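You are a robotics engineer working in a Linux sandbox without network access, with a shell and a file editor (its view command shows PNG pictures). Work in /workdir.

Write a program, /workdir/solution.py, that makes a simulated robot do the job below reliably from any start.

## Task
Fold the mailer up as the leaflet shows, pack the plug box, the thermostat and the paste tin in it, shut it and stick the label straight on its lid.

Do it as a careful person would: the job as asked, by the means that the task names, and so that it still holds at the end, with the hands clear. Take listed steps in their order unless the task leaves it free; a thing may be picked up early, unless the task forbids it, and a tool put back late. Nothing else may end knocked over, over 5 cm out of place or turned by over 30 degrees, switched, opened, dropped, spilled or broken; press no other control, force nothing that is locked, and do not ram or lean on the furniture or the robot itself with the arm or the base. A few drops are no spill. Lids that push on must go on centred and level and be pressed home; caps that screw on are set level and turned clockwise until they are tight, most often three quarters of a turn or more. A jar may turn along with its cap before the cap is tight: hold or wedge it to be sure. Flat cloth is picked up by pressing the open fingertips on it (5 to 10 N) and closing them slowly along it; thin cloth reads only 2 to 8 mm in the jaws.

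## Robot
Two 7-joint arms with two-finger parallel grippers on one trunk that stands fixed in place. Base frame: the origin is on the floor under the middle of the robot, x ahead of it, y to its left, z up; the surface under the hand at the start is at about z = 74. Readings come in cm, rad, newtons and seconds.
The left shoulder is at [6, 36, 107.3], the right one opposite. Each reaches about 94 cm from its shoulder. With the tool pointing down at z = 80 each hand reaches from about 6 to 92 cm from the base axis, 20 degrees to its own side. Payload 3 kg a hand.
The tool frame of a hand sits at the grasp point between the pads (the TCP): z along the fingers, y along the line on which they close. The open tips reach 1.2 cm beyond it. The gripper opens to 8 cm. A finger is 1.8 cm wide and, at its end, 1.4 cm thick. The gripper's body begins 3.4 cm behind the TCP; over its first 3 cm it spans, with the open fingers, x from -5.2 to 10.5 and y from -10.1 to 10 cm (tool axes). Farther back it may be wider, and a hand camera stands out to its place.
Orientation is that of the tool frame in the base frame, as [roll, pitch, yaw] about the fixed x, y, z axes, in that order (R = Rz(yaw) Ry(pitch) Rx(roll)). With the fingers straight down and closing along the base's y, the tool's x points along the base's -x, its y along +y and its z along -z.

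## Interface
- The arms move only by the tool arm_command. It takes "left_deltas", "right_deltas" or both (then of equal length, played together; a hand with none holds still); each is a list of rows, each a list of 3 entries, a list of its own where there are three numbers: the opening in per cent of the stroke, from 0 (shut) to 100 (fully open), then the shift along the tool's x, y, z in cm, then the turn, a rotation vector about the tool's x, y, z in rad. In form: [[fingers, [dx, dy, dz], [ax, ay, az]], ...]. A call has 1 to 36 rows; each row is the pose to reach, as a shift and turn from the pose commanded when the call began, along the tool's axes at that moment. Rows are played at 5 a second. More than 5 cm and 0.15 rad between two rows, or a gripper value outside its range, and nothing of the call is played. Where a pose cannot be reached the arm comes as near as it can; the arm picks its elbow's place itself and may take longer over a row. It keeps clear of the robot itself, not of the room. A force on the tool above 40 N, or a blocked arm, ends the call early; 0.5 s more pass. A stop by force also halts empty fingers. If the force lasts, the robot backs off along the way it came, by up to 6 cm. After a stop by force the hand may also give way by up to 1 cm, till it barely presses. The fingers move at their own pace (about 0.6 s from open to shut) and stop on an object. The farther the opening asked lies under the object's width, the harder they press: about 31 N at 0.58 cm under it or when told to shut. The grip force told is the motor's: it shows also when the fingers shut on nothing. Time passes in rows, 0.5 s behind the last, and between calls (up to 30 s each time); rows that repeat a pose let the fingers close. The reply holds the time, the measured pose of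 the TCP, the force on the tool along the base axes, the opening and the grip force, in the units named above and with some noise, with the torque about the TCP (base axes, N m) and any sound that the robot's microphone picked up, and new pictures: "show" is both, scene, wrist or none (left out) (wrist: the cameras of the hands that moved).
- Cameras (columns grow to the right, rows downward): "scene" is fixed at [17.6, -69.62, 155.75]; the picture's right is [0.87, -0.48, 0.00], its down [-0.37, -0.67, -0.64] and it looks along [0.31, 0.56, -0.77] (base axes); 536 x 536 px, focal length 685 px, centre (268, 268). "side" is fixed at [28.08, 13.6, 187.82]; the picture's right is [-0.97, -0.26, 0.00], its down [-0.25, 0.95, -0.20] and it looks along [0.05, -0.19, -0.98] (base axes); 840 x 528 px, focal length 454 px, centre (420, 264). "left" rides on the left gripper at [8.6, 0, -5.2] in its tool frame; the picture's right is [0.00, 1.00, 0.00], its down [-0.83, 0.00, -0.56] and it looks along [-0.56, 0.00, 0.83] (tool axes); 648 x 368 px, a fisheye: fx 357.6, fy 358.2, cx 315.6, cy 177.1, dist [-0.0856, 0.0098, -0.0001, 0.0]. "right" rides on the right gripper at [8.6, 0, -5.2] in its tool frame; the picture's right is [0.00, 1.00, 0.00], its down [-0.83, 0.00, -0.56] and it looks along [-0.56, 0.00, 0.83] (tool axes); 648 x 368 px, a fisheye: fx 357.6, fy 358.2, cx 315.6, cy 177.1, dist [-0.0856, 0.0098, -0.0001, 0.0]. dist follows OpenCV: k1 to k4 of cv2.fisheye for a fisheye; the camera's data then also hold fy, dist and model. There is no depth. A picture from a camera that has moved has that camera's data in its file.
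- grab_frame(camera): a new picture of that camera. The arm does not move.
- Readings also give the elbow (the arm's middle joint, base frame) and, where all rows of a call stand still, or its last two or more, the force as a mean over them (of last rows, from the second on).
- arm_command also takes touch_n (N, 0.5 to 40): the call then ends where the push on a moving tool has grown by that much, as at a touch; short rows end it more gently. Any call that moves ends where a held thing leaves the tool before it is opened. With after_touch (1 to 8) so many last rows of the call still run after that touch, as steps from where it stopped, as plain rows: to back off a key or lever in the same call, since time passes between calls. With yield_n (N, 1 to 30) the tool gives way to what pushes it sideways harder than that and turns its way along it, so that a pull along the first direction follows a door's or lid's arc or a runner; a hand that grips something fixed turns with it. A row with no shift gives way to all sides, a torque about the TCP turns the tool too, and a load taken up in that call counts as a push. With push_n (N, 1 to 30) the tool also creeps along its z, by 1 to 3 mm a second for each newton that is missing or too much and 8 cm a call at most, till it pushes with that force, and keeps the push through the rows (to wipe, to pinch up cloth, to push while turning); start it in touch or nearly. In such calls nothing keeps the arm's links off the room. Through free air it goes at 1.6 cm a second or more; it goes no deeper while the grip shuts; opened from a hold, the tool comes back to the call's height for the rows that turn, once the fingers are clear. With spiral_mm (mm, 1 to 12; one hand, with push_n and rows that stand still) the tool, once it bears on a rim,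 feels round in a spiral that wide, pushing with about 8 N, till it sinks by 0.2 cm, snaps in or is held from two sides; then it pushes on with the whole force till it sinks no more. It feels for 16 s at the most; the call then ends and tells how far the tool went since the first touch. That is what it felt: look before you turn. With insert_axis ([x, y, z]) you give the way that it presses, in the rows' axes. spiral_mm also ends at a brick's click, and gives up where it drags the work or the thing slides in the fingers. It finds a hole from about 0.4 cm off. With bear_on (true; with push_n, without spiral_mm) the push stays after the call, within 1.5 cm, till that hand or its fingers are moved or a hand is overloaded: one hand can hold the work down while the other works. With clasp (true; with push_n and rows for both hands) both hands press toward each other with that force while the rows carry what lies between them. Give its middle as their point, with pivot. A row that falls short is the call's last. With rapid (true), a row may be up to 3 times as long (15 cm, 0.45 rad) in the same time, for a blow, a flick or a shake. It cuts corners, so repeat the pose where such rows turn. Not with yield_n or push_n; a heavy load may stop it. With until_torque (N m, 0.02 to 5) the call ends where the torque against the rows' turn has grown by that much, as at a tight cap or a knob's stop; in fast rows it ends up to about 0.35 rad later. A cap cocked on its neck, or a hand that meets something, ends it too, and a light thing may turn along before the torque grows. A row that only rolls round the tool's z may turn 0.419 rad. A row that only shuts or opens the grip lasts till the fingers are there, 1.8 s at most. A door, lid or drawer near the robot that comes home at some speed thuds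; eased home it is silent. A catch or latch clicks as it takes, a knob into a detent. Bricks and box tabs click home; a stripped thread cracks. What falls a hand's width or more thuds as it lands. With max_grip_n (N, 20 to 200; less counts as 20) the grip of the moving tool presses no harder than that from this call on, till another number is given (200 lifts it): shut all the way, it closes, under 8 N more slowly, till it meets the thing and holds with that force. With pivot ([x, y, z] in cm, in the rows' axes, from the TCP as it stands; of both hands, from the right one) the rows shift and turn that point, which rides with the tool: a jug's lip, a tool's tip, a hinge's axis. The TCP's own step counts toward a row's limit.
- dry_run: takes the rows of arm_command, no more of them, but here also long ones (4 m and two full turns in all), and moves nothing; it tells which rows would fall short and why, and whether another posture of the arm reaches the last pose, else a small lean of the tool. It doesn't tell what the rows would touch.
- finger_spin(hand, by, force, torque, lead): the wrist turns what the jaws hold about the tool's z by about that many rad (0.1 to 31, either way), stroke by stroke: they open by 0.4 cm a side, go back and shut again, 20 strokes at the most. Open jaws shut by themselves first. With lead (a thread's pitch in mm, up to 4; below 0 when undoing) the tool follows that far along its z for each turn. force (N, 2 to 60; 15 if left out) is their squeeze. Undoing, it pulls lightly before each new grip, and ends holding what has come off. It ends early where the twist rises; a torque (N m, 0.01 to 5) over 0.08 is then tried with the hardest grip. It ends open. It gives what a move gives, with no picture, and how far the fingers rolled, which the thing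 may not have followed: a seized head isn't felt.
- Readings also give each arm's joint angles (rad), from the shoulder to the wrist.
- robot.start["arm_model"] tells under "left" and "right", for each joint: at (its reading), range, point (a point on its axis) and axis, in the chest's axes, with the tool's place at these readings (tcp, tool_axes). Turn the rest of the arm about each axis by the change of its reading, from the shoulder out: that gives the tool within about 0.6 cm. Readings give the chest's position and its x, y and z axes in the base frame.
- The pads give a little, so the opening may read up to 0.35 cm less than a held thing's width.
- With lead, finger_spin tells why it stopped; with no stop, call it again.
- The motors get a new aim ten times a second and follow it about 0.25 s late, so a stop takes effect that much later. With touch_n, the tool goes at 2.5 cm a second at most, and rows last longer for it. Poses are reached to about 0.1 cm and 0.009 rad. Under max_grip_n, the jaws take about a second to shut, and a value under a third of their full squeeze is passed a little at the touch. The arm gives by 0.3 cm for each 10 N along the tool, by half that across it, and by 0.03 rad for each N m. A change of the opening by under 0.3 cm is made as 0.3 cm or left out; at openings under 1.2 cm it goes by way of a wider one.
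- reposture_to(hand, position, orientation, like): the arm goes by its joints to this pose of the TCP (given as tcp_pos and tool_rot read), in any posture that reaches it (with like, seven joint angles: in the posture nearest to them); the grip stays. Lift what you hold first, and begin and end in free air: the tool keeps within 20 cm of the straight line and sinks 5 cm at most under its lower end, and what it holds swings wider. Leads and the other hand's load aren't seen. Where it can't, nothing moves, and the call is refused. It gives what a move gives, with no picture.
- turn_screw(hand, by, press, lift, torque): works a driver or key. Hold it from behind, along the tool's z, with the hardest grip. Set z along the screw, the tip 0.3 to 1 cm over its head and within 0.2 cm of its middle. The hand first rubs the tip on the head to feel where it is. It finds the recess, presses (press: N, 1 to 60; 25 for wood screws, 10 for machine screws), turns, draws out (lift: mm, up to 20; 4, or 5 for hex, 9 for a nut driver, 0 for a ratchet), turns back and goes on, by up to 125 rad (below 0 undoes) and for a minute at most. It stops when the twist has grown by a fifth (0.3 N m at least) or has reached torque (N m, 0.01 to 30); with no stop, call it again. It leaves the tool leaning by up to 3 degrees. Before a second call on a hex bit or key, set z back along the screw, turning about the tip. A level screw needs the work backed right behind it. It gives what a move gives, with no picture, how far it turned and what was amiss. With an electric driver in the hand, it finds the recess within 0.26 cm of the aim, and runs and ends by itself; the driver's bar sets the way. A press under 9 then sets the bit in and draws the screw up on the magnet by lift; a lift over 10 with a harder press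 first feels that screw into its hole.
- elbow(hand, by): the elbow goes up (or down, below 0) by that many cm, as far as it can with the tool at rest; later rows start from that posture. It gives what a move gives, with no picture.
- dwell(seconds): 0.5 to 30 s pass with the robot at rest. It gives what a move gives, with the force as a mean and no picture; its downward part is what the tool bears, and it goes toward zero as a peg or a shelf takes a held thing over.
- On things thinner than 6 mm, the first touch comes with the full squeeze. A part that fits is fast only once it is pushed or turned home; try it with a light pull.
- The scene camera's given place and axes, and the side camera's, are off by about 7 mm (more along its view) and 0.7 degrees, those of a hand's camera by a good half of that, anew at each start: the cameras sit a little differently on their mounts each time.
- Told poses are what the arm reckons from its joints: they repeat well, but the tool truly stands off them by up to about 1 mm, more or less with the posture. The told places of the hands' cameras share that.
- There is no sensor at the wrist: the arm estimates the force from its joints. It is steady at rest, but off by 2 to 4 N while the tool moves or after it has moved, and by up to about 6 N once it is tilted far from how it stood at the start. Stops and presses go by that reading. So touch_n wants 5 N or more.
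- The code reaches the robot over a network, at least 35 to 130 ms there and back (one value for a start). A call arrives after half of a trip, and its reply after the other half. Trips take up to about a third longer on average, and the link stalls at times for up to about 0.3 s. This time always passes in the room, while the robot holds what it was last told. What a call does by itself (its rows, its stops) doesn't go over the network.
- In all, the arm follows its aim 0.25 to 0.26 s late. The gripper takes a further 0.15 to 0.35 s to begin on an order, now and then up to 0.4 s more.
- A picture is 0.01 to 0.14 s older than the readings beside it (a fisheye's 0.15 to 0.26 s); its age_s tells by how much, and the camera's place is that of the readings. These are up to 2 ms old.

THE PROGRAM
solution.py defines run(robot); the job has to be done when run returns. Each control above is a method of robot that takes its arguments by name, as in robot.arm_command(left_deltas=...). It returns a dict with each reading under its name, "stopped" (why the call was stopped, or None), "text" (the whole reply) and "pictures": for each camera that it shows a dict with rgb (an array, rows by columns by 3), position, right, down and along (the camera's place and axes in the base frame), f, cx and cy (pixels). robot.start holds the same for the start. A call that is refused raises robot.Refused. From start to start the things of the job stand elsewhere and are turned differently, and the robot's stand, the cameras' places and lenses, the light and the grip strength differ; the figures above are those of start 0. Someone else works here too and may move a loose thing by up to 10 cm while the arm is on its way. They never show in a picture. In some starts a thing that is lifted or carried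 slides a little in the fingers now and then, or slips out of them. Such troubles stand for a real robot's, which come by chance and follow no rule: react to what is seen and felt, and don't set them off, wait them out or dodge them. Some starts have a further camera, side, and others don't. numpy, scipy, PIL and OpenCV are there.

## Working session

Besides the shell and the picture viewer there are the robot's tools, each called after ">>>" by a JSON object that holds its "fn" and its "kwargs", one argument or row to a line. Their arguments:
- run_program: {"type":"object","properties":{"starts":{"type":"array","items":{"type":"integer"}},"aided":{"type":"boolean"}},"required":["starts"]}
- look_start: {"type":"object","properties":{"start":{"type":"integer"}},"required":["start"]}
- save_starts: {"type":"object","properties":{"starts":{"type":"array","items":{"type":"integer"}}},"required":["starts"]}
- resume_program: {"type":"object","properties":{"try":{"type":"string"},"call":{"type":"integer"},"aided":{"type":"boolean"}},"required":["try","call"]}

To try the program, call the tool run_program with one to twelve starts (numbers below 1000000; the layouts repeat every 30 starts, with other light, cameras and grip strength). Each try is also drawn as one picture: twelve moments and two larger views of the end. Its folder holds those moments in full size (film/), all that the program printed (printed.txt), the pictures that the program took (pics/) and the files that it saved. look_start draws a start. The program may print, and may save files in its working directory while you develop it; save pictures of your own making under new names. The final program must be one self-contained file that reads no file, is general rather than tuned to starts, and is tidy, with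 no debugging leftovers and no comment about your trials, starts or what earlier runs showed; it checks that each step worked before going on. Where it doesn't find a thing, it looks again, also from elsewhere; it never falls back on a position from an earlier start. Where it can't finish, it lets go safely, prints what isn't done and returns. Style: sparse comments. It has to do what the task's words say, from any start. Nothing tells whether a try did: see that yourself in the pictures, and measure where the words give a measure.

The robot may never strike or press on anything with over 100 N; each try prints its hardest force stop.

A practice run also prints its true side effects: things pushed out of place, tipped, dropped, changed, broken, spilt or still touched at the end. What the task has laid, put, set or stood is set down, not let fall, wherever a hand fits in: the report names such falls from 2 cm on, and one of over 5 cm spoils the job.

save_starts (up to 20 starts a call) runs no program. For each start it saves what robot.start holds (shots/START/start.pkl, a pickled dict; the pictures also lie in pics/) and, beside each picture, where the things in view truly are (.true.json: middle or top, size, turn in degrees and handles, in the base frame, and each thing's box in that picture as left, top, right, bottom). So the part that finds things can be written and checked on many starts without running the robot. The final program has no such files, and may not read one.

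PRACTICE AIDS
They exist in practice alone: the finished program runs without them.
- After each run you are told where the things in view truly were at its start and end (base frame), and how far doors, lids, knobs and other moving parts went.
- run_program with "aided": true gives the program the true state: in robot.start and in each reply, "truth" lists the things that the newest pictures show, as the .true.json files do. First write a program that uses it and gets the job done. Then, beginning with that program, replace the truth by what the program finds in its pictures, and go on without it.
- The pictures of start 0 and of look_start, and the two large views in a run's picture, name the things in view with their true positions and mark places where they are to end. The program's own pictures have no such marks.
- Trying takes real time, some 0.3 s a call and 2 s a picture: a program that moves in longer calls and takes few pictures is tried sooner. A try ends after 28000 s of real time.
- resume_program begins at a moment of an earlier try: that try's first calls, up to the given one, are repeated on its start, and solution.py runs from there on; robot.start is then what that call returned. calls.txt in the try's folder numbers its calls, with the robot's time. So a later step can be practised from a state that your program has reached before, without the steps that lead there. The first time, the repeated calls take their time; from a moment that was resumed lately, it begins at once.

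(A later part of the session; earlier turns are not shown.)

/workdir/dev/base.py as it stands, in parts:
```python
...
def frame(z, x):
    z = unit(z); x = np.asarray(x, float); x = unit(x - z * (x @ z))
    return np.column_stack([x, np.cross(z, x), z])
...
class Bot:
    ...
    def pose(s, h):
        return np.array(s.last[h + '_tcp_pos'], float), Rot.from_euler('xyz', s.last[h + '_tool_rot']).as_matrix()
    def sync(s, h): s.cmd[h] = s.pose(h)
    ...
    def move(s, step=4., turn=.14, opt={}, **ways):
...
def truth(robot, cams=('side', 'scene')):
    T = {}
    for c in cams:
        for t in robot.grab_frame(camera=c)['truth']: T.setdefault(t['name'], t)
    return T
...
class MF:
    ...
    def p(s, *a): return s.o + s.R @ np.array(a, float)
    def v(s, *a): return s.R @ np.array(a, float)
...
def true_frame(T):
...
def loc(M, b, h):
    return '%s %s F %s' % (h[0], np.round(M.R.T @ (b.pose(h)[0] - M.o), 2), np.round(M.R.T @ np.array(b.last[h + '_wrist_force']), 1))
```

```bash
cd /workdir; cat > dev/e5.py <<'EOF'
def run(robot):
    b = Bot(robot)
    M = true_frame(truth(robot, ['side']))
    Rl = b.pose('left')[1]
    b.move(left=[(M.p(-5, 8, 3), Rl), (M.p(-5, 3, 3), Rl)]); b.move(step=.3, left=[(M.p(-5, 3, 1.8), Rl)]); b.move(step=.1, left=[(M.p(-5, 3, 1.0), Rl)])
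    print('hold', loc(M, b, 'left'))
    X = 6.5
    def rep(tag):
        st = b.last['stopped']
        T = truth(robot, ['right']); 
        if 'mailer front wall' not in T or 'mailer' not in T: T = truth(robot, ['right', 'side', 'scene'])
        print(tag, loc(M, b, 'right'), loc(M, b, 'left'), 'FW', T.get('mailer front wall', {}).get('now'), T['mailer']['centre'], T['mailer']['tilt'])
        if st: print(st); raise SystemExit
        return T.get('mailer front wall', {}).get('now')
    depth = .3
    t = np.radians(3); z = M.v(0, np.sin(t), -np.cos(t))
    Rr = frame(z, M.v(1, 0, 0)); sg = np.sign(Rr[:, 1] @ M.v(0, 1, 0))
    g = 0; lead = np.array([0, 1.4 * sg, 1.22]); trail = np.array([0, -1.4 * sg, 1.22])
    dz = (Rr @ (lead - trail))[2] + .03
    at = lambda y, h: (M.p(X, y, dz + h) - Rr @ lead, Rr, g)
    b.move(right=[at(-13.3, 5)]); b.move(right=[at(-13.3, 1)]); b.move(step=.25, right=[at(-13.3, 0)])
    b.move(step=.1, right=[at(-12.65, 0)])
    opt = dict(push_n=7, insert_axis=(Rr.T @ M.v(0, 1, 0)).tolist())
    b.move(right=[at(-12.65, 0)] * 6, opt=opt); print([l for l in b.last['text'].split('\n') if ':' not in l[:28]]); rep('push')
    r = 6.5
    for a0, a1 in ((0, 10), (10, 20), (20, 30), (30, 44)):
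        b.sync('right'); p = b.cmd['right'][0]; b.cmd['right'] = (p, Rr)
        A = np.radians(np.arange(a0, a1 + 1, 1)); D = [M.v(0, -r * np.cos(a), r * np.sin(a)) for a in A]
        b.move(right=[(p + d - D[0], Rr) for d in D[1:]], opt=opt)
        a = rep(a1)
        if a < a1 - 8: return
    b.sync('right'); p, R = b.cmd['right']
    b.move(step=1, right=[(p + M.v(0, -4, 0), R)]); rep('free')
    robot.dwell(seconds=10); a = rep('free 10')
    if a < 15: return
    Rr = frame(M.v(0, 1, -1), M.v(0, 1, 1))
    Rr = frame(M.v(0, 1, -2), M.v(0, -2, -1))
EOF
cat dev/base.py dev/e5.py > solution.py
```

```text
(no output)
```

>>> {"fn": "resume_program", "kwargs": {
  "try": "006_start15",
  "call": 27,
  "aided": true
}}

```text
start 15: the program ran to its end; ended at 51 s after 14 calls; force stops 0; side effects: order box is still touched; picture: runs/010_start15/film.png
truly, at the start (base frame, cm): mailer middle [54.0, -5.3, 74.1], turned -83.0 degrees; plug box middle [47.8, 32.7, 74.9], turned -22.0 degrees; mailer inside top [54.4, -5.3, 74.3], turned -83.0 degrees; thermostat middle [82.0, 23.6, 76.2], turned 160.0 degrees; paste tin middle [58.5, 25.8, 75.2], turned 167.0 degrees; label middle [64.7, -35.7, 81.5], turned -121.0 degrees; label feeder middle [66.9, -37.0, 77.7], turned -121.0 degrees; mailer left inner wall middle [51.6, 14.3, 74.1], turned to 0.0 degrees (shut 90.0, open 0.0); mailer right inner wall middle [56.4, -24.9, 74.1], turned to 0.0 degrees (shut 90.0, open 0.0); mailer right wall top middle [56.0, -21.4, 74.1], turned to 0.0 degrees (shut 90.0, open 0.0); mailer right outer wall middle [55.5, -17.8, 74.1], turned to 0.0 degrees (shut 90.0, open 0.0); mailer right back ear middle [64.6, -15.9, 74.1], turned to 0.0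 degrees (shut 90.0, open 0.0); mailer left wall top middle [52.1, 10.8, 74.1], turned to 0.0 degrees (shut 90.0, open 0.0); mailer left outer wall middle [52.5, 7.2, 74.1], turned to 0.0 degrees (shut 90.0, open 0.0); mailer right front ear middle [46.2, -18.1, 74.1], turned to -0.0 degrees (shut 90.0, open 0.0); mailer right lid wing middle [73.9, -13.6, 74.1], turned to 0.0 degrees (shut 90.0, open 0.0)
truly, at the end (base frame, cm): mailer middle [54.9, -4.4, 74.1], turned -83.0 degrees; plug box middle [47.8, 32.7, 74.9], turned -22.0 degrees; mailer inside top [55.3, -4.3, 74.3], turned -83.0 degrees; thermostat middle [82.0, 23.6, 76.2], turned 160.0 degrees; paste tin middle [58.5, 25.8, 75.2], turned 167.0 degrees; label middle [64.7, -35.7, 81.5], turned -121.0 degrees; mailer right front ear middle [47.1, -17.2, 74.2], turned to 0.0 degrees (shut 90.0, open 0.0); mailer front wall middle [45.6, -5.5, 74.2], turned to -0.0 degrees (shut 90.0, open 0.0); mailer back wall middle [64.2, -3.2, 74.1], turned to 0.0 degrees (shut 90.0, open 0.0); mailer left outer wall middle [53.3, 8.1, 74.2], turned to 0.0 degrees (shut 90.0, open 0.0); mailer left back ear middle [62.7, 8.4, 74.2], turned to 0.0 degrees (shut 90.0, open 0.0); mailer left wall top middle [52.9, 11.7, 74.2], turned to 0.0 degrees (shut 90.0, open 0.0); mailer left front ear middle [44.2, 6.2, 74.2], turned to 0.0 degrees (shut 90.0, open 0.0); mailer right outer wall middle [56.4, -16.9, 74.2], turned to 0.0 degrees (shut 90.0, open 0.0); mailer left inner wall middle [52.5, 15.2, 74.2], turned to 0.0 degrees (shut 90.0, open 0.0); mailer lid middle [73.4, -2.1, 74.2], turned to -0.0 degrees (shut 90.0, open 0.0)
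truly, parts that move: mailer left inner wall turns from 90 (shut) to 0 (open) degrees: 0 at the start, 0 to 0 on the way, 0 at the end; mailer right inner wall turns from 90 (shut) to 0 (open) degrees: 0 at the start, 0 to 0 on the way, 0 at the end; mailer right wall top turns from 90 (shut) to 0 (open) degrees: 0 at the start, 0 to 0 on the way, 0 at the end; mailer right outer wall turns from 90 (shut) to 0 (open) degrees: 0 at the start, 0 to 0 on the way, 0 at the end; mailer right back ear turns from 90 (shut) to 0 (open) degrees: 0 at the start, 0 to 0 on the way, 0 at the end; mailer left wall top turns from 90 (shut) to 0 (open) degrees: 0 at the start, 0 to 0 on the way, 0 at the end; mailer left outer wall turns from 90 (shut) to 0 (open) degrees: 0 at the start, 0 to 0 on the way, 0 at the end; mailer right front ear turns from 90 (shut) to 0 (open) degrees: -0 at the start, -0 to -0 on the way, 0 at the end
hold l [-4.95  3.02  1.72] F [-4.  -8.8 20.3]
["right joints allow a turn about the tool's z of: [4.014, -3.491]"]
push r [  6.57 -13.83   1.36] F [ 0.6 -5.8  0.4] l [-4.89  3.11  1.74] F [-2.4 -6.4 18.6] FW 0.0 [54.8, -4.3, 74.1] 0
10 r [  6.57 -13.67   2.34] F [ 1.3 -4.8 -2.1] l [-4.88  3.14  1.74] F [-1.9 -5.6 18.6] FW 8.4 [54.8, -4.3, 74.1] 0
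20 r [  6.52 -12.49   3.56] F [-0.4 -2.6 -0.4] l [-4.88  3.16  1.74] F [-1.4 -4.6 18. ] FW -0.0 [54.9, -4.4, 74.1] 0
```

```bash
cd /workdir; cat > dev/e5.py <<'EOF'
def run(robot):
    b = Bot(robot)
    M = true_frame(truth(robot, ['side']))
    Rl = b.pose('left')[1]
    b.move(left=[(M.p(-5, 8, 3), Rl), (M.p(-3, 4, 3), Rl)]); b.move(step=.3, left=[(M.p(-3, 4, 1.8), Rl)]); b.move(step=.1, left=[(M.p(-3, 4, .7), Rl)])
    print('hold', loc(M, b, 'left'))
    X = 6
    def rep(tag):
        st = b.last['stopped']
        T = truth(robot, ['right']); 
        if 'mailer front wall' not in T or 'mailer' not in T: T = truth(robot, ['right', 'side', 'scene'])
        print(tag, loc(M, b, 'right'), loc(M, b, 'left'), 'FW', T.get('mailer front wall', {}).get('now'), T['mailer']['centre'], T['mailer']['tilt'])
        if st: print(st); raise SystemExit
        return T.get('mailer front wall', {}).get('now')
    for kind, tilt, F, da in (('pad', 2.5, 8, 1), ('pad', 2.5, 13, 2), ('y', 0, 13, 2)):
        M = true_frame(truth(robot, ['side']))
        print('---', kind, tilt, F)
        t = np.radians(tilt); z = M.v(0, np.sin(t), -np.cos(t))
        Rr = frame(z, M.v(1, 0, 0)); sg = np.sign(Rr[:, 1] @ M.v(0, 1, 0))
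        if kind == 'pad': g = 100; lead = np.array([0, -4 * sg, 1.22]); trail = np.array([0, -5.4 * sg, 1.22])
        else: g = 0; lead = np.array([0, 1.4 * sg, 1.22]); trail = np.array([0, -1.4 * sg, 1.22])
        dz = (Rr @ (lead - trail))[2] - .03
        at = lambda y, h: (M.p(X, y, dz + h) - Rr @ lead, Rr, g)
        b.move(right=[at(-13.3, 5)]); b.move(right=[at(-13.3, 1)]); b.move(step=.2, right=[at(-13.3, 0)])
        b.move(step=.1, right=[at(-12.65, 0)])
        opt = dict(push_n=F, insert_axis=(Rr.T @ M.v(0, 1, 0)).tolist())
        b.move(right=[at(-12.65, 0)] * 6, opt=opt); rep('push')
        r = 6.5
        for a0, a1 in ((0, 6), (6, 12), (12, 20), (20, 30), (30, 44)):
            b.sync('right'); p = b.cmd['right'][0]; b.cmd['right'] = (p, Rr)
            A = np.radians(np.arange(a0, a1 + 1, da)); D = [M.v(0, -r * np.cos(a), r * np.sin(a)) for a in A]
            b.move(right=[(p + d - D[0], Rr) for d in D[1:]], opt=opt)
            a = rep(a1)
            if a < a1 - 8: break
        b.sync('right'); p, R = b.cmd['right']
        b.move(step=1, right=[(p + M.v(0, -3, 0), R), (p + M.v(0, -3, 4), R)]); a = rep('free')
        if a > 3: robot.dwell(seconds=10); a = rep('free 10'); return
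EOF
cat dev/base.py dev/e5.py > solution.py
```

```text
(no output)
```

>>> {"fn": "resume_program", "kwargs": {
  "try": "006_start15",
  "call": 27,
  "aided": true
}}

```text
start 15: the program ran to its end; ended at 80 s after 47 calls; force stops 1, the hardest at 40 N; side effects: order box is still touched; picture: runs/011_start15/film.png
truly, at the start (base frame, cm): mailer middle [54.0, -5.3, 74.1], turned -83.0 degrees; plug box middle [47.8, 32.7, 74.9], turned -22.0 degrees; mailer inside top [54.4, -5.3, 74.3], turned -83.0 degrees; thermostat middle [82.0, 23.6, 76.2], turned 160.0 degrees; paste tin middle [58.5, 25.8, 75.2], turned 167.0 degrees; label middle [64.7, -35.7, 81.5], turned -121.0 degrees; label feeder middle [66.9, -37.0, 77.7], turned -121.0 degrees; mailer left inner wall middle [51.6, 14.3, 74.1], turned to 0.0 degrees (shut 90.0, open 0.0); mailer right inner wall middle [56.4, -24.9, 74.1], turned to 0.0 degrees (shut 90.0, open 0.0); mailer right wall top middle [56.0, -21.4, 74.1], turned to 0.0 degrees (shut 90.0, open 0.0); mailer right outer wall middle [55.5, -17.8, 74.1], turned to 0.0 degrees (shut 90.0, open 0.0); mailer right back ear middle [64.6, -15.9, 74.1], turned to 0.0 degrees (shut 90.0, open 0.0); mailer left wall top middle [52.1, 10.8, 74.1], turned to 0.0 degrees (shut 90.0, open 0.0); mailer left outer wall middle [52.5, 7.2, 74.1], turned to 0.0 degrees (shut 90.0, open 0.0); mailer right front ear middle [46.2, -18.1, 74.1], turned to -0.0 degrees (shut 90.0, open 0.0); mailer right lid wing middle [73.9, -13.6, 74.1], turned to 0.0 degrees (shut 90.0, open 0.0)
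truly, at the end (base frame, cm): mailer middle [59.2, -2.2, 74.1], turned -73.0 degrees; plug box middle [47.8, 32.7, 74.9], turned -22.0 degrees; mailer inside top [59.6, -2.0, 74.3], turned -73.0 degrees; thermostat middle [82.0, 23.6, 76.2], turned 160.0 degrees; paste tin middle [58.5, 25.8, 75.2], turned 167.0 degrees; label middle [64.7, -35.7, 81.5], turned -121.0 degrees; mailer front wall middle [50.2, -4.8, 74.2], turned to 0.5 degrees (shut 90.0, open 0.0); mailer back wall middle [68.2, 0.6, 74.1], turned to -0.0 degrees (shut 90.0, open 0.0); mailer left outer wall middle [55.6, 9.9, 74.2], turned to 0.1 degrees (shut 90.0, open 0.0); mailer right front ear middle [53.7, -16.1, 74.2], turned to 0.0 degrees (shut 90.0, open 0.0); mailer left front ear middle [46.9, 6.4, 74.2], turned to -0.0 degrees (shut 90.0, open 0.0); mailer right outer wall middle [62.8, -14.2, 74.2], turned to 0.0 degrees (shut 90.0, open 0.0); mailer left back ear middle [64.7, 11.8, 74.2], turned to 0.0 degrees (shut 90.0, open 0.0); mailer left wall top middle [54.5, 13.3, 74.2], turned to 0.0 degrees (shut 90.0, open 0.0); mailer right back ear middle [71.4, -10.7, 74.2], turned to 0.0 degrees (shut 90.0, open 0.0); mailer right wall top middle [63.8, -17.7, 74.2], turned to 0.0 degrees (shut 90.0, open 0.0)
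truly, parts that move: mailer left inner wall turns from 90 (shut) to 0 (open) degrees: 0 at the start, 0 to 0 on the way, -0 at the end; mailer right inner wall turns from 90 (shut) to 0 (open) degrees: 0 at the start, 0 to 0 on the way, -0 at the end; mailer right wall top turns from 90 (shut) to 0 (open) degrees: 0 at the start, 0 to 0 on the way, 0 at the end; mailer right outer wall turns from 90 (shut) to 0 (open) degrees: 0 at the start, 0 to 0 on the way, 0 at the end; mailer right back ear turns from 90 (shut) to 0 (open) degrees: 0 at the start, 0 to 0 on the way, 0 at the end; mailer left wall top turns from 90 (shut) to 0 (open) degrees: 0 at the start, 0 to 0 on the way, 0 at the end; mailer left outer wall turns from 90 (shut) to 0 (open) degrees: 0 at the start, 0 to 0.2 on the way, 0.1 at the end; mailer right front ear turns from 90 (shut) to 0 (open) degrees: -0 at the start, -0 to -0 on the way, 0 at the end
hold l [-2.9   4.07  1.71] F [ -5.6 -10.5  26. ]
--- pad 2.5 8
push r [ 6.   -8.12  1.47] F [-0.5 -4.7  1.8] l [-2.94  3.99  1.77] F [ 0.9 -1.8 -0.8] FW 0.0 [55.2, -4.3, 74.1] 0
6 r [ 6.03 -7.66  2.12] F [ 0.9 -4.7  1. ] l [-2.97  4.03  1.83] F [ 0.2 -0.8  0.8] FW 2.0 [55.6, -4.1, 74.3] 1
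12 r [ 6.07 -7.05  2.8 ] F [ 0.3 -2.5  0.3] l [-2.94  3.96  1.77] F [ 0.6 -2.1 -0.1] FW 1.0 [55.7, -4.1, 74.1] 0
free r [  6.05 -10.13   6.8 ] F [-0.9 -1.7 -0.1] l [-2.94  3.97  1.77] F [ 0.9 -2.2  0.1] FW 1.0 [55.7, -4.1, 74.1] 0
--- pad 2.5 13
push r [ 5.95 -7.94  1.44] F [ 0.6 -4.   0.1] l [-2.79  3.05  1.77] F [ 0.8 -1.4 -0.7] FW 0.8 [56.4, -3.9, 74.2] 0
6 r [ 5.99 -7.46  2.02] F [ 0.5 -4.4 -0.5] l [-2.82  3.12  1.83] F [0.4 0.  0.4] FW 2.4 [56.7, -3.7, 74.3] 1
12 r [ 6.02 -6.94  2.74] F [ 0.3 -5.1  0. ] l [-2.83  3.18  1.9 ] F [-0.3  1.1  2. ] FW 5.5 [57.1, -3.6, 74.4] 2
20 r [ 5.95 -6.06  3.65] F [-1.9 -1.6 -0.4] l [-2.8   3.01  1.77] F [ 0.  -0.6  0.3] FW 0.1 [57.5, -3.4, 74.1] 0
free r [ 5.93 -9.14  7.63] F [-0.8 -2.5  0.9] l [-2.8   3.03  1.77] F [ 0.5 -1.3  0.1] FW 0.1 [57.5, -3.4, 74.1] 0
--- y 0 13
push r [  5.97 -12.95   1.22] F [ 0.7 -3.7  1.8] l [-2.23  1.32  1.77] F [ 1.   0.4 -0.7] FW 0.0 [58.2, -2.8, 74.1] 0
6 r [  6.03 -12.41   1.78] F [ 0.6 -4.5  0.4] l [-2.25  1.36  1.83] F [0.3 1.  0.4] FW 3.3 [58.6, -2.5, 74.2] 1
12 r [  5.99 -11.91   2.41] F [ 1.  -6.9  0.2] l [-2.22  1.42  1.89] F [-0.1  2.2  1.4] FW 6.7 [58.9, -2.3, 74.3] 1
20 r [  6.06 -11.3    3.29] F [ 1.6 -7.2  0. ] l [-2.24  1.54  2.02] F [-0.5  3.4  2.9] FW 11.4 [59.2, -2.1, 74.4] 2
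free r [  6.02 -14.15   7.33] F [-0.9 -1.7  0.5] l [-2.23  1.32  1.76] F [ 1.2 -1.3 -1.1] FW 0.5 [59.2, -2.2, 74.1] 0
```

```bash
cd /workdir; cat > dev/e5.py <<'EOF'
def run(robot):
    b = Bot(robot)
    M = true_frame(truth(robot, ['side']))
    Rl = b.pose('left')[1]
    Rh = frame(M.v(0, -.25, -1), M.v(0, 1, 0))
    b.move(right=[(M.p(3, -18, 8), frame([0, 0, -1], M.v(0, -1, 0)), 0)])
    b.move(left=[(M.p(-5, 8, 5), Rl), (M.p(-12, 8, 12), frame([0, 0, -1], M.v(-1, 0, 0)), 100), (M.p(0, 4, 6), Rh), (M.p(0, 4, 2.3), Rh)]); b.move(step=.15, left=[(M.p(0, 4, 1.75), Rh)])
    b.move(left=[(M.p(0, 4, 1.75), Rh)] * 12, opt=dict(push_n=18, bear_on=True, insert_axis=(Rh.T @ [0, 0, -1]).tolist()))
    print('hold', loc(M, b, 'left'), b.last['stopped'])
    X = 2.7
    def rep(tag):
        st = b.last['stopped']
        T = truth(robot, ['right']); 
        if 'mailer front wall' not in T or 'mailer' not in T: T = truth(robot, ['right', 'side', 'scene'])
        print(tag, loc(M, b, 'right'), loc(M, b, 'left'), 'FW', T.get('mailer front wall', {}).get('now'), T['mailer']['centre'], T['mailer']['tilt'])
        if st: print(st); raise SystemExit
        return T.get('mailer front wall', {}).get('now')
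    for kind, tilt, F, da in (('x', 2, 11, 1), ('x', 2, 15, 1), ('x', -3, 15, 1), ('x', 5, 15, 1)):
        M = true_frame(truth(robot, ['side']))
        print('---', kind, tilt, F)
        t = np.radians(tilt); z = M.v(0, np.sin(t), -np.cos(t))
        Rr = frame(z, M.v(0, -1, 0)); g = 0; lead = np.array([-.9, 0, 1.22]); trail = np.array([.9, 0, 1.22])
        dz = max(0, (Rr @ (lead - trail))[2]) - .03
        at = lambda y, h: (M.p(X, y, dz + h) - Rr @ lead, Rr, g)
        b.move(right=[at(-13.3, 5)]); b.move(right=[at(-13.3, 1)]); b.move(step=.2, right=[at(-13.3, 0)])
        b.move(step=.1, right=[at(-12.65, 0)])
        opt = dict(push_n=F, insert_axis=(Rr.T @ M.v(0, 1, 0)).tolist())
        b.move(right=[at(-12.65, 0)] * 6, opt=opt); rep('push')
        r = 6.5
        for a0, a1 in ((0, 6), (6, 12), (12, 20), (20, 30), (30, 44)):
            b.sync('right'); p = b.cmd['right'][0]; b.cmd['right'] = (p, Rr)
            A = np.radians(np.arange(a0, a1 + 1, da)); D = [M.v(0, -r * np.cos(a), r * np.sin(a)) for a in A]
            b.move(right=[(p + d - D[0], Rr) for d in D[1:]], opt=opt)
            a = rep(a1)
            if a < a1 - 8 or a < 2: break
        b.sync('right'); p, R = b.cmd['right']
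        b.move(step=1, right=[(p + M.v(0, -3, 0), R), (p + M.v(0, -3, 4), R)]); a = rep('free')
        if a > 3: robot.dwell(seconds=10); a = rep('free 10'); return
EOF
cat dev/base.py dev/e5.py > solution.py
```

```text
(no output)
```

>>> {"fn": "resume_program", "kwargs": {
  "try": "006_start15",
  "call": 27,
  "aided": true
}}

```text
start 15: the program ran to its end; ended at 96 s after 55 calls; force stops 2, the hardest at 40 N; side effects: order box is still touched; picture: runs/012_start15/film.png
truly, at the start (base frame, cm): mailer middle [54.0, -5.3, 74.1], turned -83.0 degrees; plug box middle [47.8, 32.7, 74.9], turned -22.0 degrees; mailer inside top [54.4, -5.3, 74.3], turned -83.0 degrees; thermostat middle [82.0, 23.6, 76.2], turned 160.0 degrees; paste tin middle [58.5, 25.8, 75.2], turned 167.0 degrees; label middle [64.7, -35.7, 81.5], turned -121.0 degrees; label feeder middle [66.9, -37.0, 77.7], turned -121.0 degrees; mailer left inner wall middle [51.6, 14.3, 74.1], turned to 0.0 degrees (shut 90.0, open 0.0); mailer right inner wall middle [56.4, -24.9, 74.1], turned to 0.0 degrees (shut 90.0, open 0.0); mailer right wall top middle [56.0, -21.4, 74.1], turned to 0.0 degrees (shut 90.0, open 0.0); mailer right outer wall middle [55.5, -17.8, 74.1], turned to 0.0 degrees (shut 90.0, open 0.0); mailer right back ear middle [64.6, -15.9, 74.1], turned to 0.0 degrees (shut 90.0, open 0.0); mailer left wall top middle [52.1, 10.8, 74.1], turned to 0.0 degrees (shut 90.0, open 0.0); mailer left outer wall middle [52.5, 7.2, 74.1], turned to 0.0 degrees (shut 90.0, open 0.0); mailer right front ear middle [46.2, -18.1, 74.1], turned to -0.0 degrees (shut 90.0, open 0.0); mailer right lid wing middle [73.9, -13.6, 74.1], turned to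 0.0 degrees (shut 90.0, open 0.0)
truly, at the end (base frame, cm): mailer middle [59.2, -2.8, 74.1], turned -79.0 degrees; plug box middle [47.8, 32.7, 74.9], turned -22.0 degrees; mailer inside top [59.6, -2.7, 74.3], turned -79.0 degrees; thermostat middle [82.0, 23.6, 76.2], turned 160.0 degrees; paste tin middle [58.5, 25.8, 75.2], turned 167.0 degrees; label middle [64.7, -35.7, 81.5], turned -121.0 degrees; mailer front wall middle [50.0, -4.6, 74.2], turned to 1.1 degrees (shut 90.0, open 0.0); mailer back wall middle [68.4, -1.0, 74.1], turned to 0.0 degrees (shut 90.0, open 0.0); mailer right outer wall middle [61.6, -15.2, 74.1], turned to 0.0 degrees (shut 90.0, open 0.0); mailer right front ear middle [52.3, -16.1, 74.2], turned to 0.0 degrees (shut 90.0, open 0.0); mailer left outer wall middle [56.8, 9.6, 74.2], turned to 0.0 degrees (shut 90.0, open 0.0); mailer right back ear middle [70.5, -12.6, 74.2], turned to 0.0 degrees (shut 90.0, open 0.0); mailer right wall top middle [62.2, -18.7, 74.2], turned to 0.0 degrees (shut 90.0, open 0.0); mailer left front ear middle [47.8, 7.0, 74.2], turned to 0.0 degrees (shut 90.0, open 0.0); mailer left back ear middle [66.0, 10.5, 74.2], turned to 0.0 degrees (shut 90.0, open 0.0); mailer left wall top middle [56.1, 13.1, 74.2], turned to -0.0 degrees (shut 90.0, open 0.0)
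truly, parts that move: mailer left inner wall turns from 90 (shut) to 0 (open) degrees: 0 at the start, 0 to 0 on the way, 0 at the end; mailer right inner wall turns from 90 (shut) to 0 (open) degrees: 0 at the start, 0 to 0 on the way, 0 at the end; mailer right wall top turns from 90 (shut) to 0 (open) degrees: 0 at the start, 0 to 0 on the way, 0 at the end; mailer right outer wall turns from 90 (shut) to 0 (open) degrees: 0 at the start, 0 to 0 on the way, 0 at the end; mailer right back ear turns from 90 (shut) to 0 (open) degrees: 0 at the start, 0 to 0 on the way, 0 at the end; mailer left wall top turns from 90 (shut) to 0 (open) degrees: 0 at the start, 0 to 0 on the way, -0 at the end; mailer left outer wall turns from 90 (shut) to 0 (open) degrees: 0 at the start, 0 to 0.3 on the way, 0 at the end; mailer right front ear turns from 90 (shut) to 0 (open) degrees: -0 at the start, -0 to -0 on the way, 0 at the end
hold l [0.07 4.01 1.64] F [-2.8 -4.1 16.9] None
--- x 2 11
push r [  2.76 -13.29   1.25] F [ -0.9 -10.3   4.2] l [0.13 4.22 1.66] F [-1.4 -0.2 18.1] FW -0.0 [54.9, -4.4, 74.1] 0
6 r [  2.79 -13.19   1.7 ] F [  0.5 -10.3   0.8] l [0.11 4.3  1.65] F [-0.5  1.4 17. ] FW 3.4 [55.0, -4.4, 74.1] 0
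12 r [  2.71 -11.91   2.57] F [-0.5 -2.6  2.3] l [0.12 4.3  1.65] F [-0.6  1.2 17.5] FW 1.0 [55.0, -4.4, 74.1] 0
free r [  2.72 -14.99   6.61] F [-0.9 -1.8 -1.3] l [0.12 4.3  1.65] F [-1.1  1.3 17.7] FW 1.0 [55.0, -4.4, 74.1] 0
--- x 2 15
push r [  2.72 -13.46   1.25] F [ -0.2 -14.2   5.2] l [0.03 4.02 1.66] F [ 0.7  3.8 17.4] FW 0.6 [55.1, -4.4, 74.1] 0
6 r [  2.7  -13.32   1.68] F [  0.3 -12.8   0. ] l [0.01 4.07 1.66] F [ 0.7  4.9 17. ] FW 3.1 [55.2, -4.4, 74.1] 0
12 r [  2.69 -11.86   2.58] F [-1.3 -2.7  1. ] l [-0.    4.09  1.66] F [ 0.6  4.9 17.5] FW 1.0 [55.2, -4.4, 74.1] 0
free r [  2.66 -14.91   6.62] F [-0.5 -1.9  0.7] l [-0.    4.08  1.66] F [ 0.2  4.6 17.9] FW 1.0 [55.2, -4.4, 74.1] 0
--- x -3 15
push r [  2.71 -12.47   1.35] F [ 0.2 -5.8  0.7] l [0.01 3.91 1.67] F [0.6 2.3 1.1] FW 0.4 [56.2, -4.1, 74.1] 0
["right hand out of reach, approached as far as the arm can: row 5 (row 5: the arm would meet the robot's body; short by 0.0 cm and 0.0 rad)"]
6 r [  2.64 -11.33   1.93] F [-0.7 -2.4  0.4] l [0.04 3.83 1.69] F [0.4 0.1 1.4] FW 1.3 [56.8, -4.0, 74.1] 0
free r [  2.65 -14.35   5.96] F [-1.9  0.2  1. ] l [0.04 3.83 1.68] F [ 0.7 -0.3  2. ] FW 1.3 [56.8, -4.0, 74.1] 0
--- x 5 15
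push r [  2.7  -11.76   1.29] F [-1.5 -2.6  0.7] l [0.27 2.21 1.69] F [ 0.9 -0.1 -1.7] FW 1.0 [58.5, -3.3, 74.1] 0
6 r [  2.71 -10.27   1.92] F [-1.3 -1.6  1.2] l [0.27 2.2  1.69] F [ 0.7 -0.9 -1.5] FW 1.1 [59.2, -2.8, 74.1] 0
free r [  2.75 -13.29   5.93] F [-2.1  0.2  0.5] l [0.28 2.2  1.69] F [ 1.  -0.3 -2.2] FW 1.1 [59.2, -2.8, 74.1] 0
```

```bash
cd /workdir; tail -60 runs/012_start15/calls.txt | sed -n 1,14p; python3 - <<'EOF'
s=open('dev/e5.py').read()
a=s.index("    for kind, tilt, F, da in")
s=s[:a]+'''    for kind, tilt, F, da in (('y', 0, 9, 2), ('pad', 2.2, 9, 2), ('y', 0, 9, 4), ('x', 0, 9, 4)):
        M = true_frame(truth(robot, ['side']))
        print('---', kind, tilt, F)
        t = np.radians(tilt); z = M.v(0, np.sin(t), -np.cos(t))
        Rr = frame(z, M.v(1, 0, 0)); sg = np.sign(Rr[:, 1] @ M.v(0, 1, 0))
        if kind == 'x': Rr = frame(z, M.v(0, -1, 0)); g = 0; lead = np.array([-.9, 0, 1.22]); trail = np.array([.9, 0, 1.22])
        elif kind == 'pad': g = 100; lead = np.array([0, -4 * sg, 1.22]); trail = np.array([0, -5.4 * sg, 1.22])
        else: g = 0; lead = np.array([0, 1.4 * sg, 1.22]); trail = np.array([0, -1.4 * sg, 1.22])
        dz = max(0, (Rr @ (lead - trail))[2]) + .02
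        at = lambda y, h: (M.p(X, y, dz + h) - Rr @ lead, Rr, g)
        b.move(right=[at(-13.3, 5)]); b.move(right=[at(-13.3, 1)]); b.move(step=.2, right=[at(-13.3, 0)])
        b.move(step=.1, right=[at(-12.65, 0)])
        opt = dict(push_n=F, insert_axis=(Rr.T @ M.v(0, 1, 0)).tolist())
        b.move(right=[at(-12.65, 0)] * 6, opt=opt); rep('push')
        r = 6.5
        for a0, a1 in (((0, 10), (10, 20), (20, 30), (30, 44)) if da == 2 else ((0, 44),)):
            b.sync('right'); p = b.cmd['right'][0]; b.cmd['right'] = (p, Rr)
            A = np.radians(np.arange(a0, a1 + 1, da)); D = [M.v(0, -r * np.cos(a), r * np.sin(a)) for a in A]
            b.move(right=[(p + d - D[0], Rr) for d in D[1:]], opt=opt)
            a = rep(a1)
            if a < a1 - 8 or a < 2: break
        b.sync('right'); p, R = b.cmd['right']
        b.move(step=1, right=[(p + M.v(0, -3, 0), R), (p + M.v(0, -3, 4), R)]); a = rep('free')
        if a > 3: robot.dwell(seconds=10); a = rep('free 10'); return
'''
s=s.replace("Rh = frame(M.v(0, -.25, -1)","Rh = frame(M.v(0, -.45, -1)").replace("M.p(0, 4,","M.p(0, 5,").replace("1.75)","1.85)").replace("2.3), Rh","2.4), Rh")
open('dev/e5.py','w').write(s)
EOF
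cat dev/base.py dev/e5.py > solution.py
```

```text
23 28.1 s arm_command
24 29.8 s arm_command
25 30.8 s arm_command
26 30.8 s grab_frame
27 30.9 s grab_frame
28 31.0 s grab_frame
29 31.8 s arm_command
30 36.4 s arm_command
31 38.3 s arm_command
32 39.7 s arm_command
33 42.7 s arm_command
34 42.7 s grab_frame
35 43.8 s arm_command
36 44.6 s arm_command
```

>>> {"fn": "resume_program", "kwargs": {
  "try": "006_start15",
  "call": 27,
  "aided": true
}}

```text
start 15: the program ran to its end; ended at 96 s after 52 calls; force stops 0; side effects: order box is still touched; picture: runs/013_start15/film.png
truly, at the start (base frame, cm): mailer middle [54.0, -5.3, 74.1], turned -83.0 degrees; plug box middle [47.8, 32.7, 74.9], turned -22.0 degrees; mailer inside top [54.4, -5.3, 74.3], turned -83.0 degrees; thermostat middle [82.0, 23.6, 76.2], turned 160.0 degrees; paste tin middle [58.5, 25.8, 75.2], turned 167.0 degrees; label middle [64.7, -35.7, 81.5], turned -121.0 degrees; label feeder middle [66.9, -37.0, 77.7], turned -121.0 degrees; mailer left inner wall middle [51.6, 14.3, 74.1], turned to 0.0 degrees (shut 90.0, open 0.0); mailer right inner wall middle [56.4, -24.9, 74.1], turned to 0.0 degrees (shut 90.0, open 0.0); mailer right wall top middle [56.0, -21.4, 74.1], turned to 0.0 degrees (shut 90.0, open 0.0); mailer right outer wall middle [55.5, -17.8, 74.1], turned to 0.0 degrees (shut 90.0, open 0.0); mailer right back ear middle [64.6, -15.9, 74.1], turned to 0.0 degrees (shut 90.0, open 0.0); mailer left wall top middle [52.1, 10.8, 74.1], turned to 0.0 degrees (shut 90.0, open 0.0); mailer left outer wall middle [52.5, 7.2, 74.1], turned to 0.0 degrees (shut 90.0, open 0.0); mailer right front ear middle [46.2, -18.1, 74.1], turned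 to -0.0 degrees (shut 90.0, open 0.0); mailer right lid wing middle [73.9, -13.6, 74.1], turned to 0.0 degrees (shut 90.0, open 0.0)
truly, at the end (base frame, cm): mailer middle [55.1, -4.4, 74.1], turned -83.0 degrees; plug box middle [47.8, 32.7, 74.9], turned -22.0 degrees; mailer inside top [55.5, -4.4, 74.3], turned -83.0 degrees; thermostat middle [82.0, 23.6, 76.2], turned 160.0 degrees; paste tin middle [58.5, 25.8, 75.2], turned 167.0 degrees; label middle [64.7, -35.7, 81.5], turned -121.0 degrees; mailer back wall middle [64.4, -3.3, 74.1], turned to 0.0 degrees (shut 90.0, open 0.0); mailer front wall middle [45.8, -5.5, 74.2], turned to 0.6 degrees (shut 90.0, open 0.0); mailer left back ear middle [62.9, 8.4, 74.2], turned to 0.1 degrees (shut 90.0, open 0.0); mailer right back ear middle [65.6, -15.0, 74.2], turned to 0.1 degrees (shut 90.0, open 0.0); mailer left outer wall middle [53.6, 8.1, 74.2], turned to 0.4 degrees (shut 90.0, open 0.0); mailer right outer wall middle [56.5, -16.9, 74.2], turned to 0.1 degrees (shut 90.0, open 0.0); mailer lid middle [73.6, -2.2, 74.2], turned to 0.1 degrees (shut 90.0, open 0.0); mailer right front ear middle [47.2, -17.1, 74.2], turned to -0.0 degrees (shut 90.0, open 0.0); mailer left wall top middle [53.2, 11.7, 74.2], turned to -0.1 degrees (shut 90.0, open 0.0); mailer right wall top middle [57.0, -20.5, 74.2], turned to -0.1 degrees (shut 90.0, open 0.0)
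truly, parts that move: mailer left inner wall turns from 90 (shut) to 0 (open) degrees: 0 at the start, 0 to 0 on the way, 0 at the end; mailer right inner wall turns from 90 (shut) to 0 (open) degrees: 0 at the start, 0 to 0 on the way, 0 at the end; mailer right wall top turns from 90 (shut) to 0 (open) degrees: 0 at the start, -0.1 to 0 on the way, -0.1 at the end; mailer right outer wall turns from 90 (shut) to 0 (open) degrees: 0 at the start, 0 to 1.4 on the way, 0.1 at the end; mailer right back ear turns from 90 (shut) to 0 (open) degrees: 0 at the start, 0 to 0.1 on the way, 0.1 at the end; mailer left wall top turns from 90 (shut) to 0 (open) degrees: 0 at the start, -0.1 to 0 on the way, -0.1 at the end; mailer left outer wall turns from 90 (shut) to 0 (open) degrees: 0 at the start, 0 to 1.4 on the way, 0.4 at the end; mailer right front ear turns from 90 (shut) to 0 (open) degrees: -0 at the start, -0 to -0 on the way, -0 at the end
hold l [0.08 5.08 1.74] F [-3.4 -7.1 19.3] None
--- y 0 9
push r [  2.68 -13.84   1.23] F [-0.4 -8.8  2.2] l [-0.02  5.02  1.74] F [-0.1 -2.3 17.3] FW -0.0 [54.9, -4.4, 74.1] 0
10 r [  2.75 -13.73   2.29] F [-0.3 -7.6  0.4] l [-0.02  5.07  1.76] F [ 0.2 -1.3 17.4] FW 4.6 [54.9, -4.4, 74.3] 2
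20 r [  2.78 -13.5    3.39] F [-0.4 -6.9 -0.3] l [-0.01  5.19  1.8 ] F [-2.2 -0.6 19.2] FW 7.0 [55.0, -4.4, 74.6] 4
free r [  2.73 -16.36   7.41] F [-1.6 -2.6 -0.6] l [-0.02  5.16  1.72] F [-1.7 -0.  17. ] FW -0.0 [55.0, -4.4, 74.2] 0
--- pad 2.2 9
push r [ 2.65 -8.66  1.5 ] F [-0.4 -8.7  3.5] l [-0.05  4.93  1.72] F [-1.2  0.2 17.4] FW -0.0 [55.0, -4.4, 74.1] 0
10 r [ 2.56 -8.11  2.72] F [-1.8 -2.3  1.1] l [-0.04  4.93  1.72] F [-1.6 -0.2 17.8] FW 0.9 [55.0, -4.4, 74.1] 0
free r [  2.6  -11.16   6.65] F [-0.8 -1.  -0.6] l [-0.04  4.93  1.72] F [-1.4 -0.1 17.2] FW 0.9 [55.0, -4.4, 74.1] 0
--- y 0 9
push r [  2.75 -13.95   1.21] F [ 0.9 -8.4  3.4] l [-0.05  4.92  1.72] F [-1.   0.2 17.5] FW 0.7 [55.0, -4.4, 74.1] 0
44 r [  2.8  -13.08   5.58] F [  1.4 -12.5   0.1] l [-0.04  5.    1.88] F [-0.6  1.8 19.2] FW 12.4 [55.2, -4.4, 75.2] 10
free r [  2.81 -15.66   9.7 ] F [-1.7 -3.   0.7] l [-0.06  4.97  1.72] F [-0.1  1.5 17.4] FW 0.0 [55.0, -4.4, 74.1] 0
--- x 0 9
push r [  2.61 -13.5    1.3 ] F [ 0.3 -9.1  3.5] l [-0.05  4.98  1.72] F [ 0.   2.  17.5] FW -0.0 [55.0, -4.4, 74.1] 0
44 r [  2.65 -10.87   5.9 ] F [-0.5 -0.3  0.6] l [-0.05  4.99  1.72] F [-0.3  1.7 17.7] FW 0.6 [55.1, -4.4, 74.1] 0
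free r [  2.7  -13.88   9.98] F [-1.2 -0.8  0.6] l [-0.04  4.98  1.72] F [-0.2  1.7 18.1] FW 0.6 [55.1, -4.4, 74.1] 0
```

```bash
cd /workdir; cat > dev/e6.py <<'EOF'
def run(robot):
    b = Bot(robot)
    M = true_frame(truth(robot, ['side']))
    Rl = b.pose('left')[1]
    Rh = frame(M.v(.1, 0, -1), M.v(-1, 0, 0))
    Rr = frame([0, 0, -1], M.v(0, -1, 0))
    b.move(right=[(M.p(8, -15, 15), Rr, 0), (M.p(25, -3, 15), Rr, 0)])
    X0 = 0
    b.move(left=[(M.p(-5, 8, 5), Rl), (M.p(X0, 0, 6), Rh, 100), (M.p(X0, 0, 2.2), Rh)]); b.move(step=.15, left=[(M.p(X0, 0, 1.65), Rh)])
    b.move(left=[(M.p(X0, 0, 1.65), Rh)] * 10, opt=dict(push_n=16, bear_on=True, insert_axis=(Rh.T @ [0, 0, -1]).tolist()))
    print('hold', loc(M, b, 'left'), b.last['stopped'])
    def rep(tag):
        st = b.last['stopped']
        T = truth(robot, ['left', 'side'])
        a = [T.get('mailer right ' + n, {}).get('now') for n in ('outer wall', 'wall top', 'inner wall')]
        print(tag, loc(M, b, 'right'), loc(M, b, 'left'), b.last['left_torque'], a, T['mailer']['tilt'])
        if st: print(st); raise SystemExit
        return a
    sg = np.sign(Rr[:, 1] @ M.v(-1, 0, 0)); lead = np.array([0, 1.4 * sg, 1.22])
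    at = lambda x, h, R=Rr: (M.p(x, 0, h) - R @ lead, R, 0)
    b.move(right=[at(24, 5)]); b.move(right=[at(24, 1)]); b.move(step=.2, right=[at(23.8, 0.05)])
    b.move(step=.1, right=[at(22.9, 0.05)]); rep('near')
    b.move(step=.1, right=[at(22.7, 0.05)]); rep('push')
    r = 13.3
    for a0, a1 in ((0, 10), (10, 20), (20, 30), (30, 40), (40, 50), (50, 60)):
        b.move(right=[at(9.33 + (r - .00035 * a ** 2) * np.cos(np.radians(a)), .05 + (r - .00035 * a ** 2) * np.sin(np.radians(a))) for a in np.arange(a0 + 2, a1 + 1, 2)])
        a = rep(a1)
        if a[0] is not None and a[0] < 1: return
    p, R = b.cmd['right']
    b.move(step=1, right=[(p + M.v(9, 0, 0), R)]); a = rep('free')
    robot.dwell(seconds=20); a = rep('free 20')
EOF
cat dev/base.py dev/e6.py > solution.py
```

```text
(no output)
```

>>> {"fn": "resume_program", "kwargs": {
  "try": "006_start15",
  "call": 27,
  "aided": true
}}

```text
start 15: the program ran to its end; ended at 50 s after 11 calls; force stops 3, the hardest at 44 N; side effects: order box is still touched; order label is still touched; picture: runs/014_start15/film.png
truly, at the start (base frame, cm): mailer middle [54.0, -5.3, 74.1], turned -83.0 degrees; plug box middle [47.8, 32.7, 74.9], turned -22.0 degrees; mailer inside top [54.4, -5.3, 74.3], turned -83.0 degrees; thermostat middle [82.0, 23.6, 76.2], turned 160.0 degrees; paste tin middle [58.5, 25.8, 75.2], turned 167.0 degrees; label middle [64.7, -35.7, 81.5], turned -121.0 degrees; label feeder middle [66.9, -37.0, 77.7], turned -121.0 degrees; mailer left inner wall middle [51.6, 14.3, 74.1], turned to 0.0 degrees (shut 90.0, open 0.0); mailer right inner wall middle [56.4, -24.9, 74.1], turned to 0.0 degrees (shut 90.0, open 0.0); mailer right wall top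 middle [56.0, -21.4, 74.1], turned to 0.0 degrees (shut 90.0, open 0.0); mailer right outer wall middle [55.5, -17.8, 74.1], turned to 0.0 degrees (shut 90.0, open 0.0); mailer right back ear middle [64.6, -15.9, 74.1], turned to 0.0 degrees (shut 90.0, open 0.0); mailer left wall top middle [52.1, 10.8, 74.1], turned to 0.0 degrees (shut 90.0, open 0.0); mailer left outer wall middle [52.5, 7.2, 74.1], turned to 0.0 degrees (shut 90.0, open 0.0); mailer right front ear middle [46.2, -18.1, 74.1], turned to -0.0 degrees (shut 90.0, open 0.0); mailer right lid wing middle [73.9, -13.6, 74.1], turned to 0.0 degrees (shut 90.0, open 0.0)
truly, at the end (base frame, cm): mailer middle [54.7, -4.4, 74.2], turned -84.0 degrees; plug box middle [47.8, 32.7, 74.9], turned -22.0 degrees; mailer inside top [55.1, -4.4, 74.3], turned -84.0 degrees; thermostat middle [82.0, 23.6, 76.2], turned 160.0 degrees; paste tin middle [58.5, 25.8, 75.2], turned 167.0 degrees; label middle [64.7, -35.7, 81.5], turned -121.0 degrees; mailer right inner wall middle [56.9, -24.0, 74.2], turned to -0.0 degrees (shut 90.0, open 0.0); mailer front wall middle [45.4, -5.4, 74.2], turned to 0.1 degrees (shut 90.0, open 0.0); mailer back wall middle [64.1, -3.3, 74.2], turned to -0.0 degrees (shut 90.0, open 0.0); mailer right wall top middle [56.5, -20.5, 74.2], turned to -0.0 degrees (shut 90.0, open 0.0); label feeder middle [66.9, -37.0, 77.7], turned -121.0 degrees; mailer left outer wall middle [53.3, 8.1, 74.2], turned to 0.0 degrees (shut 90.0, open 0.0); mailer right outer wall middle [56.1, -16.9, 74.2], turned to 0.0 degrees (shut 90.0, open 0.0); mailer left front ear middle [44.2, 6.2, 74.2], turned to 0.0 degrees (shut 90.0, open 0.0); mailer right front ear middle [46.8, -17.1, 74.2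], turned to 0.0 degrees (shut 90.0, open 0.0); mailer left back ear middle [62.6, 8.3, 74.2], turned to 0.0 degrees (shut 90.0, open 0.0)
truly, parts that move: mailer left inner wall turns from 90 (shut) to 0 (open) degrees: 0 at the start, 0 to 0 on the way, 0 at the end; mailer right inner wall turns from 90 (shut) to 0 (open) degrees: 0 at the start, 0 to 0 on the way, -0 at the end; mailer right wall top turns from 90 (shut) to 0 (open) degrees: 0 at the start, 0 to 0 on the way, -0 at the end; mailer right outer wall turns from 90 (shut) to 0 (open) degrees: 0 at the start, 0 to 0 on the way, 0 at the end; mailer right back ear turns from 90 (shut) to 0 (open) degrees: 0 at the start, 0 to 0 on the way, 0 at the end; mailer left wall top turns from 90 (shut) to 0 (open) degrees: 0 at the start, 0 to 0 on the way, 0 at the end; mailer left outer wall turns from 90 (shut) to 0 (open) degrees: 0 at the start, 0 to 0 on the way, 0 at the end; mailer right front ear turns from 90 (shut) to 0 (open) degrees: -0 at the start, -0 to -0 on the way, 0 at the end
hold l [0.07 0.   1.56] F [-1.4 -4.  16.6] None
near r [25.53  0.39  3.81] F [-1.2 -4.4  7. ] l [0.08 0.02 1.6 ] F [ 0.8 -1.8 -0.4] [0.09, -0.09, 0.04] [0.0, -0.0, -0.0] 0
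stopped in row 19 (right hand): the force on the tool passed its limit at 41 N (the readings are from after the stop); the commanded pose is now the measured one
```

```bash
cd /workdir; cat > dev/e6.py <<'EOF'
def run(robot):
    b = Bot(robot)
    M = true_frame(truth(robot, ['side']))
    Rl = b.pose('left')[1]
    Rh = frame(M.v(-.1, 0, -1), M.v(1, 0, 0))
    Rr = frame([0, 0, -1], M.v(0, -1, 0))
    b.move(left=[(M.p(-5, 8, 8), Rl), (M.p(-25, 0, 15), Rr, 0)])
    X0 = 0
    b.move(right=[(M.p(4, -15, 8), Rr), (M.p(X0, 0, 6), Rh, 100), (M.p(X0, 0, 2.2), Rh)]); b.move(step=.15, right=[(M.p(X0, 0, 1.65), Rh)])
    b.move(right=[(M.p(X0, 0, 1.65), Rh)] * 10, opt=dict(push_n=16, bear_on=True, insert_axis=(Rh.T @ [0, 0, -1]).tolist()))
    print('hold', loc(M, b, 'right'), b.last['stopped'])
    def rep(tag):
        st = b.last['stopped']
        T = truth(robot, ['right', 'side'])
        a = [T.get('mailer left ' + n, {}).get('now') for n in ('outer wall', 'wall top', 'inner wall')]
        print(tag, loc(M, b, 'left'), loc(M, b, 'right'), b.last['right_torque'], a, T['mailer']['tilt'])
        if st: print(st); raise SystemExit
        return a
    sg = np.sign(Rr[:, 1] @ M.v(1, 0, 0)); lead = np.array([0, 1.4 * sg, 1.22])
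    at = lambda x, h, R=Rr: (M.p(-x, 0, h) - R @ lead, R, 0)
    b.move(left=[at(24, 5)]); b.move(left=[at(24, 1)]); b.move(step=.2, left=[at(23.8, 0.05)])
    b.move(step=.1, left=[at(22.9, 0.05)]); rep('near')
    b.move(step=.1, left=[at(22.7, 0.05)]); rep('push')
    r = 13.3
    for a0, a1 in ((0, 10), (10, 20), (20, 30), (30, 40), (40, 50), (50, 60)):
        b.move(left=[at(9.33 + (r - .00035 * a ** 2) * np.cos(np.radians(a)), .05 + (r - .00035 * a ** 2) * np.sin(np.radians(a))) for a in np.arange(a0 + 2, a1 + 1, 2)])
        a = rep(a1)
        if a[0] is not None and a[0] < 1: return
    p, R = b.cmd['left']
    b.move(step=1, left=[(p + M.v(-9, 0, 0), R)]); a = rep('free')
    robot.dwell(seconds=20); a = rep('free 20')
EOF
cat dev/base.py dev/e6.py > solution.py
```

```text
(no output)
```

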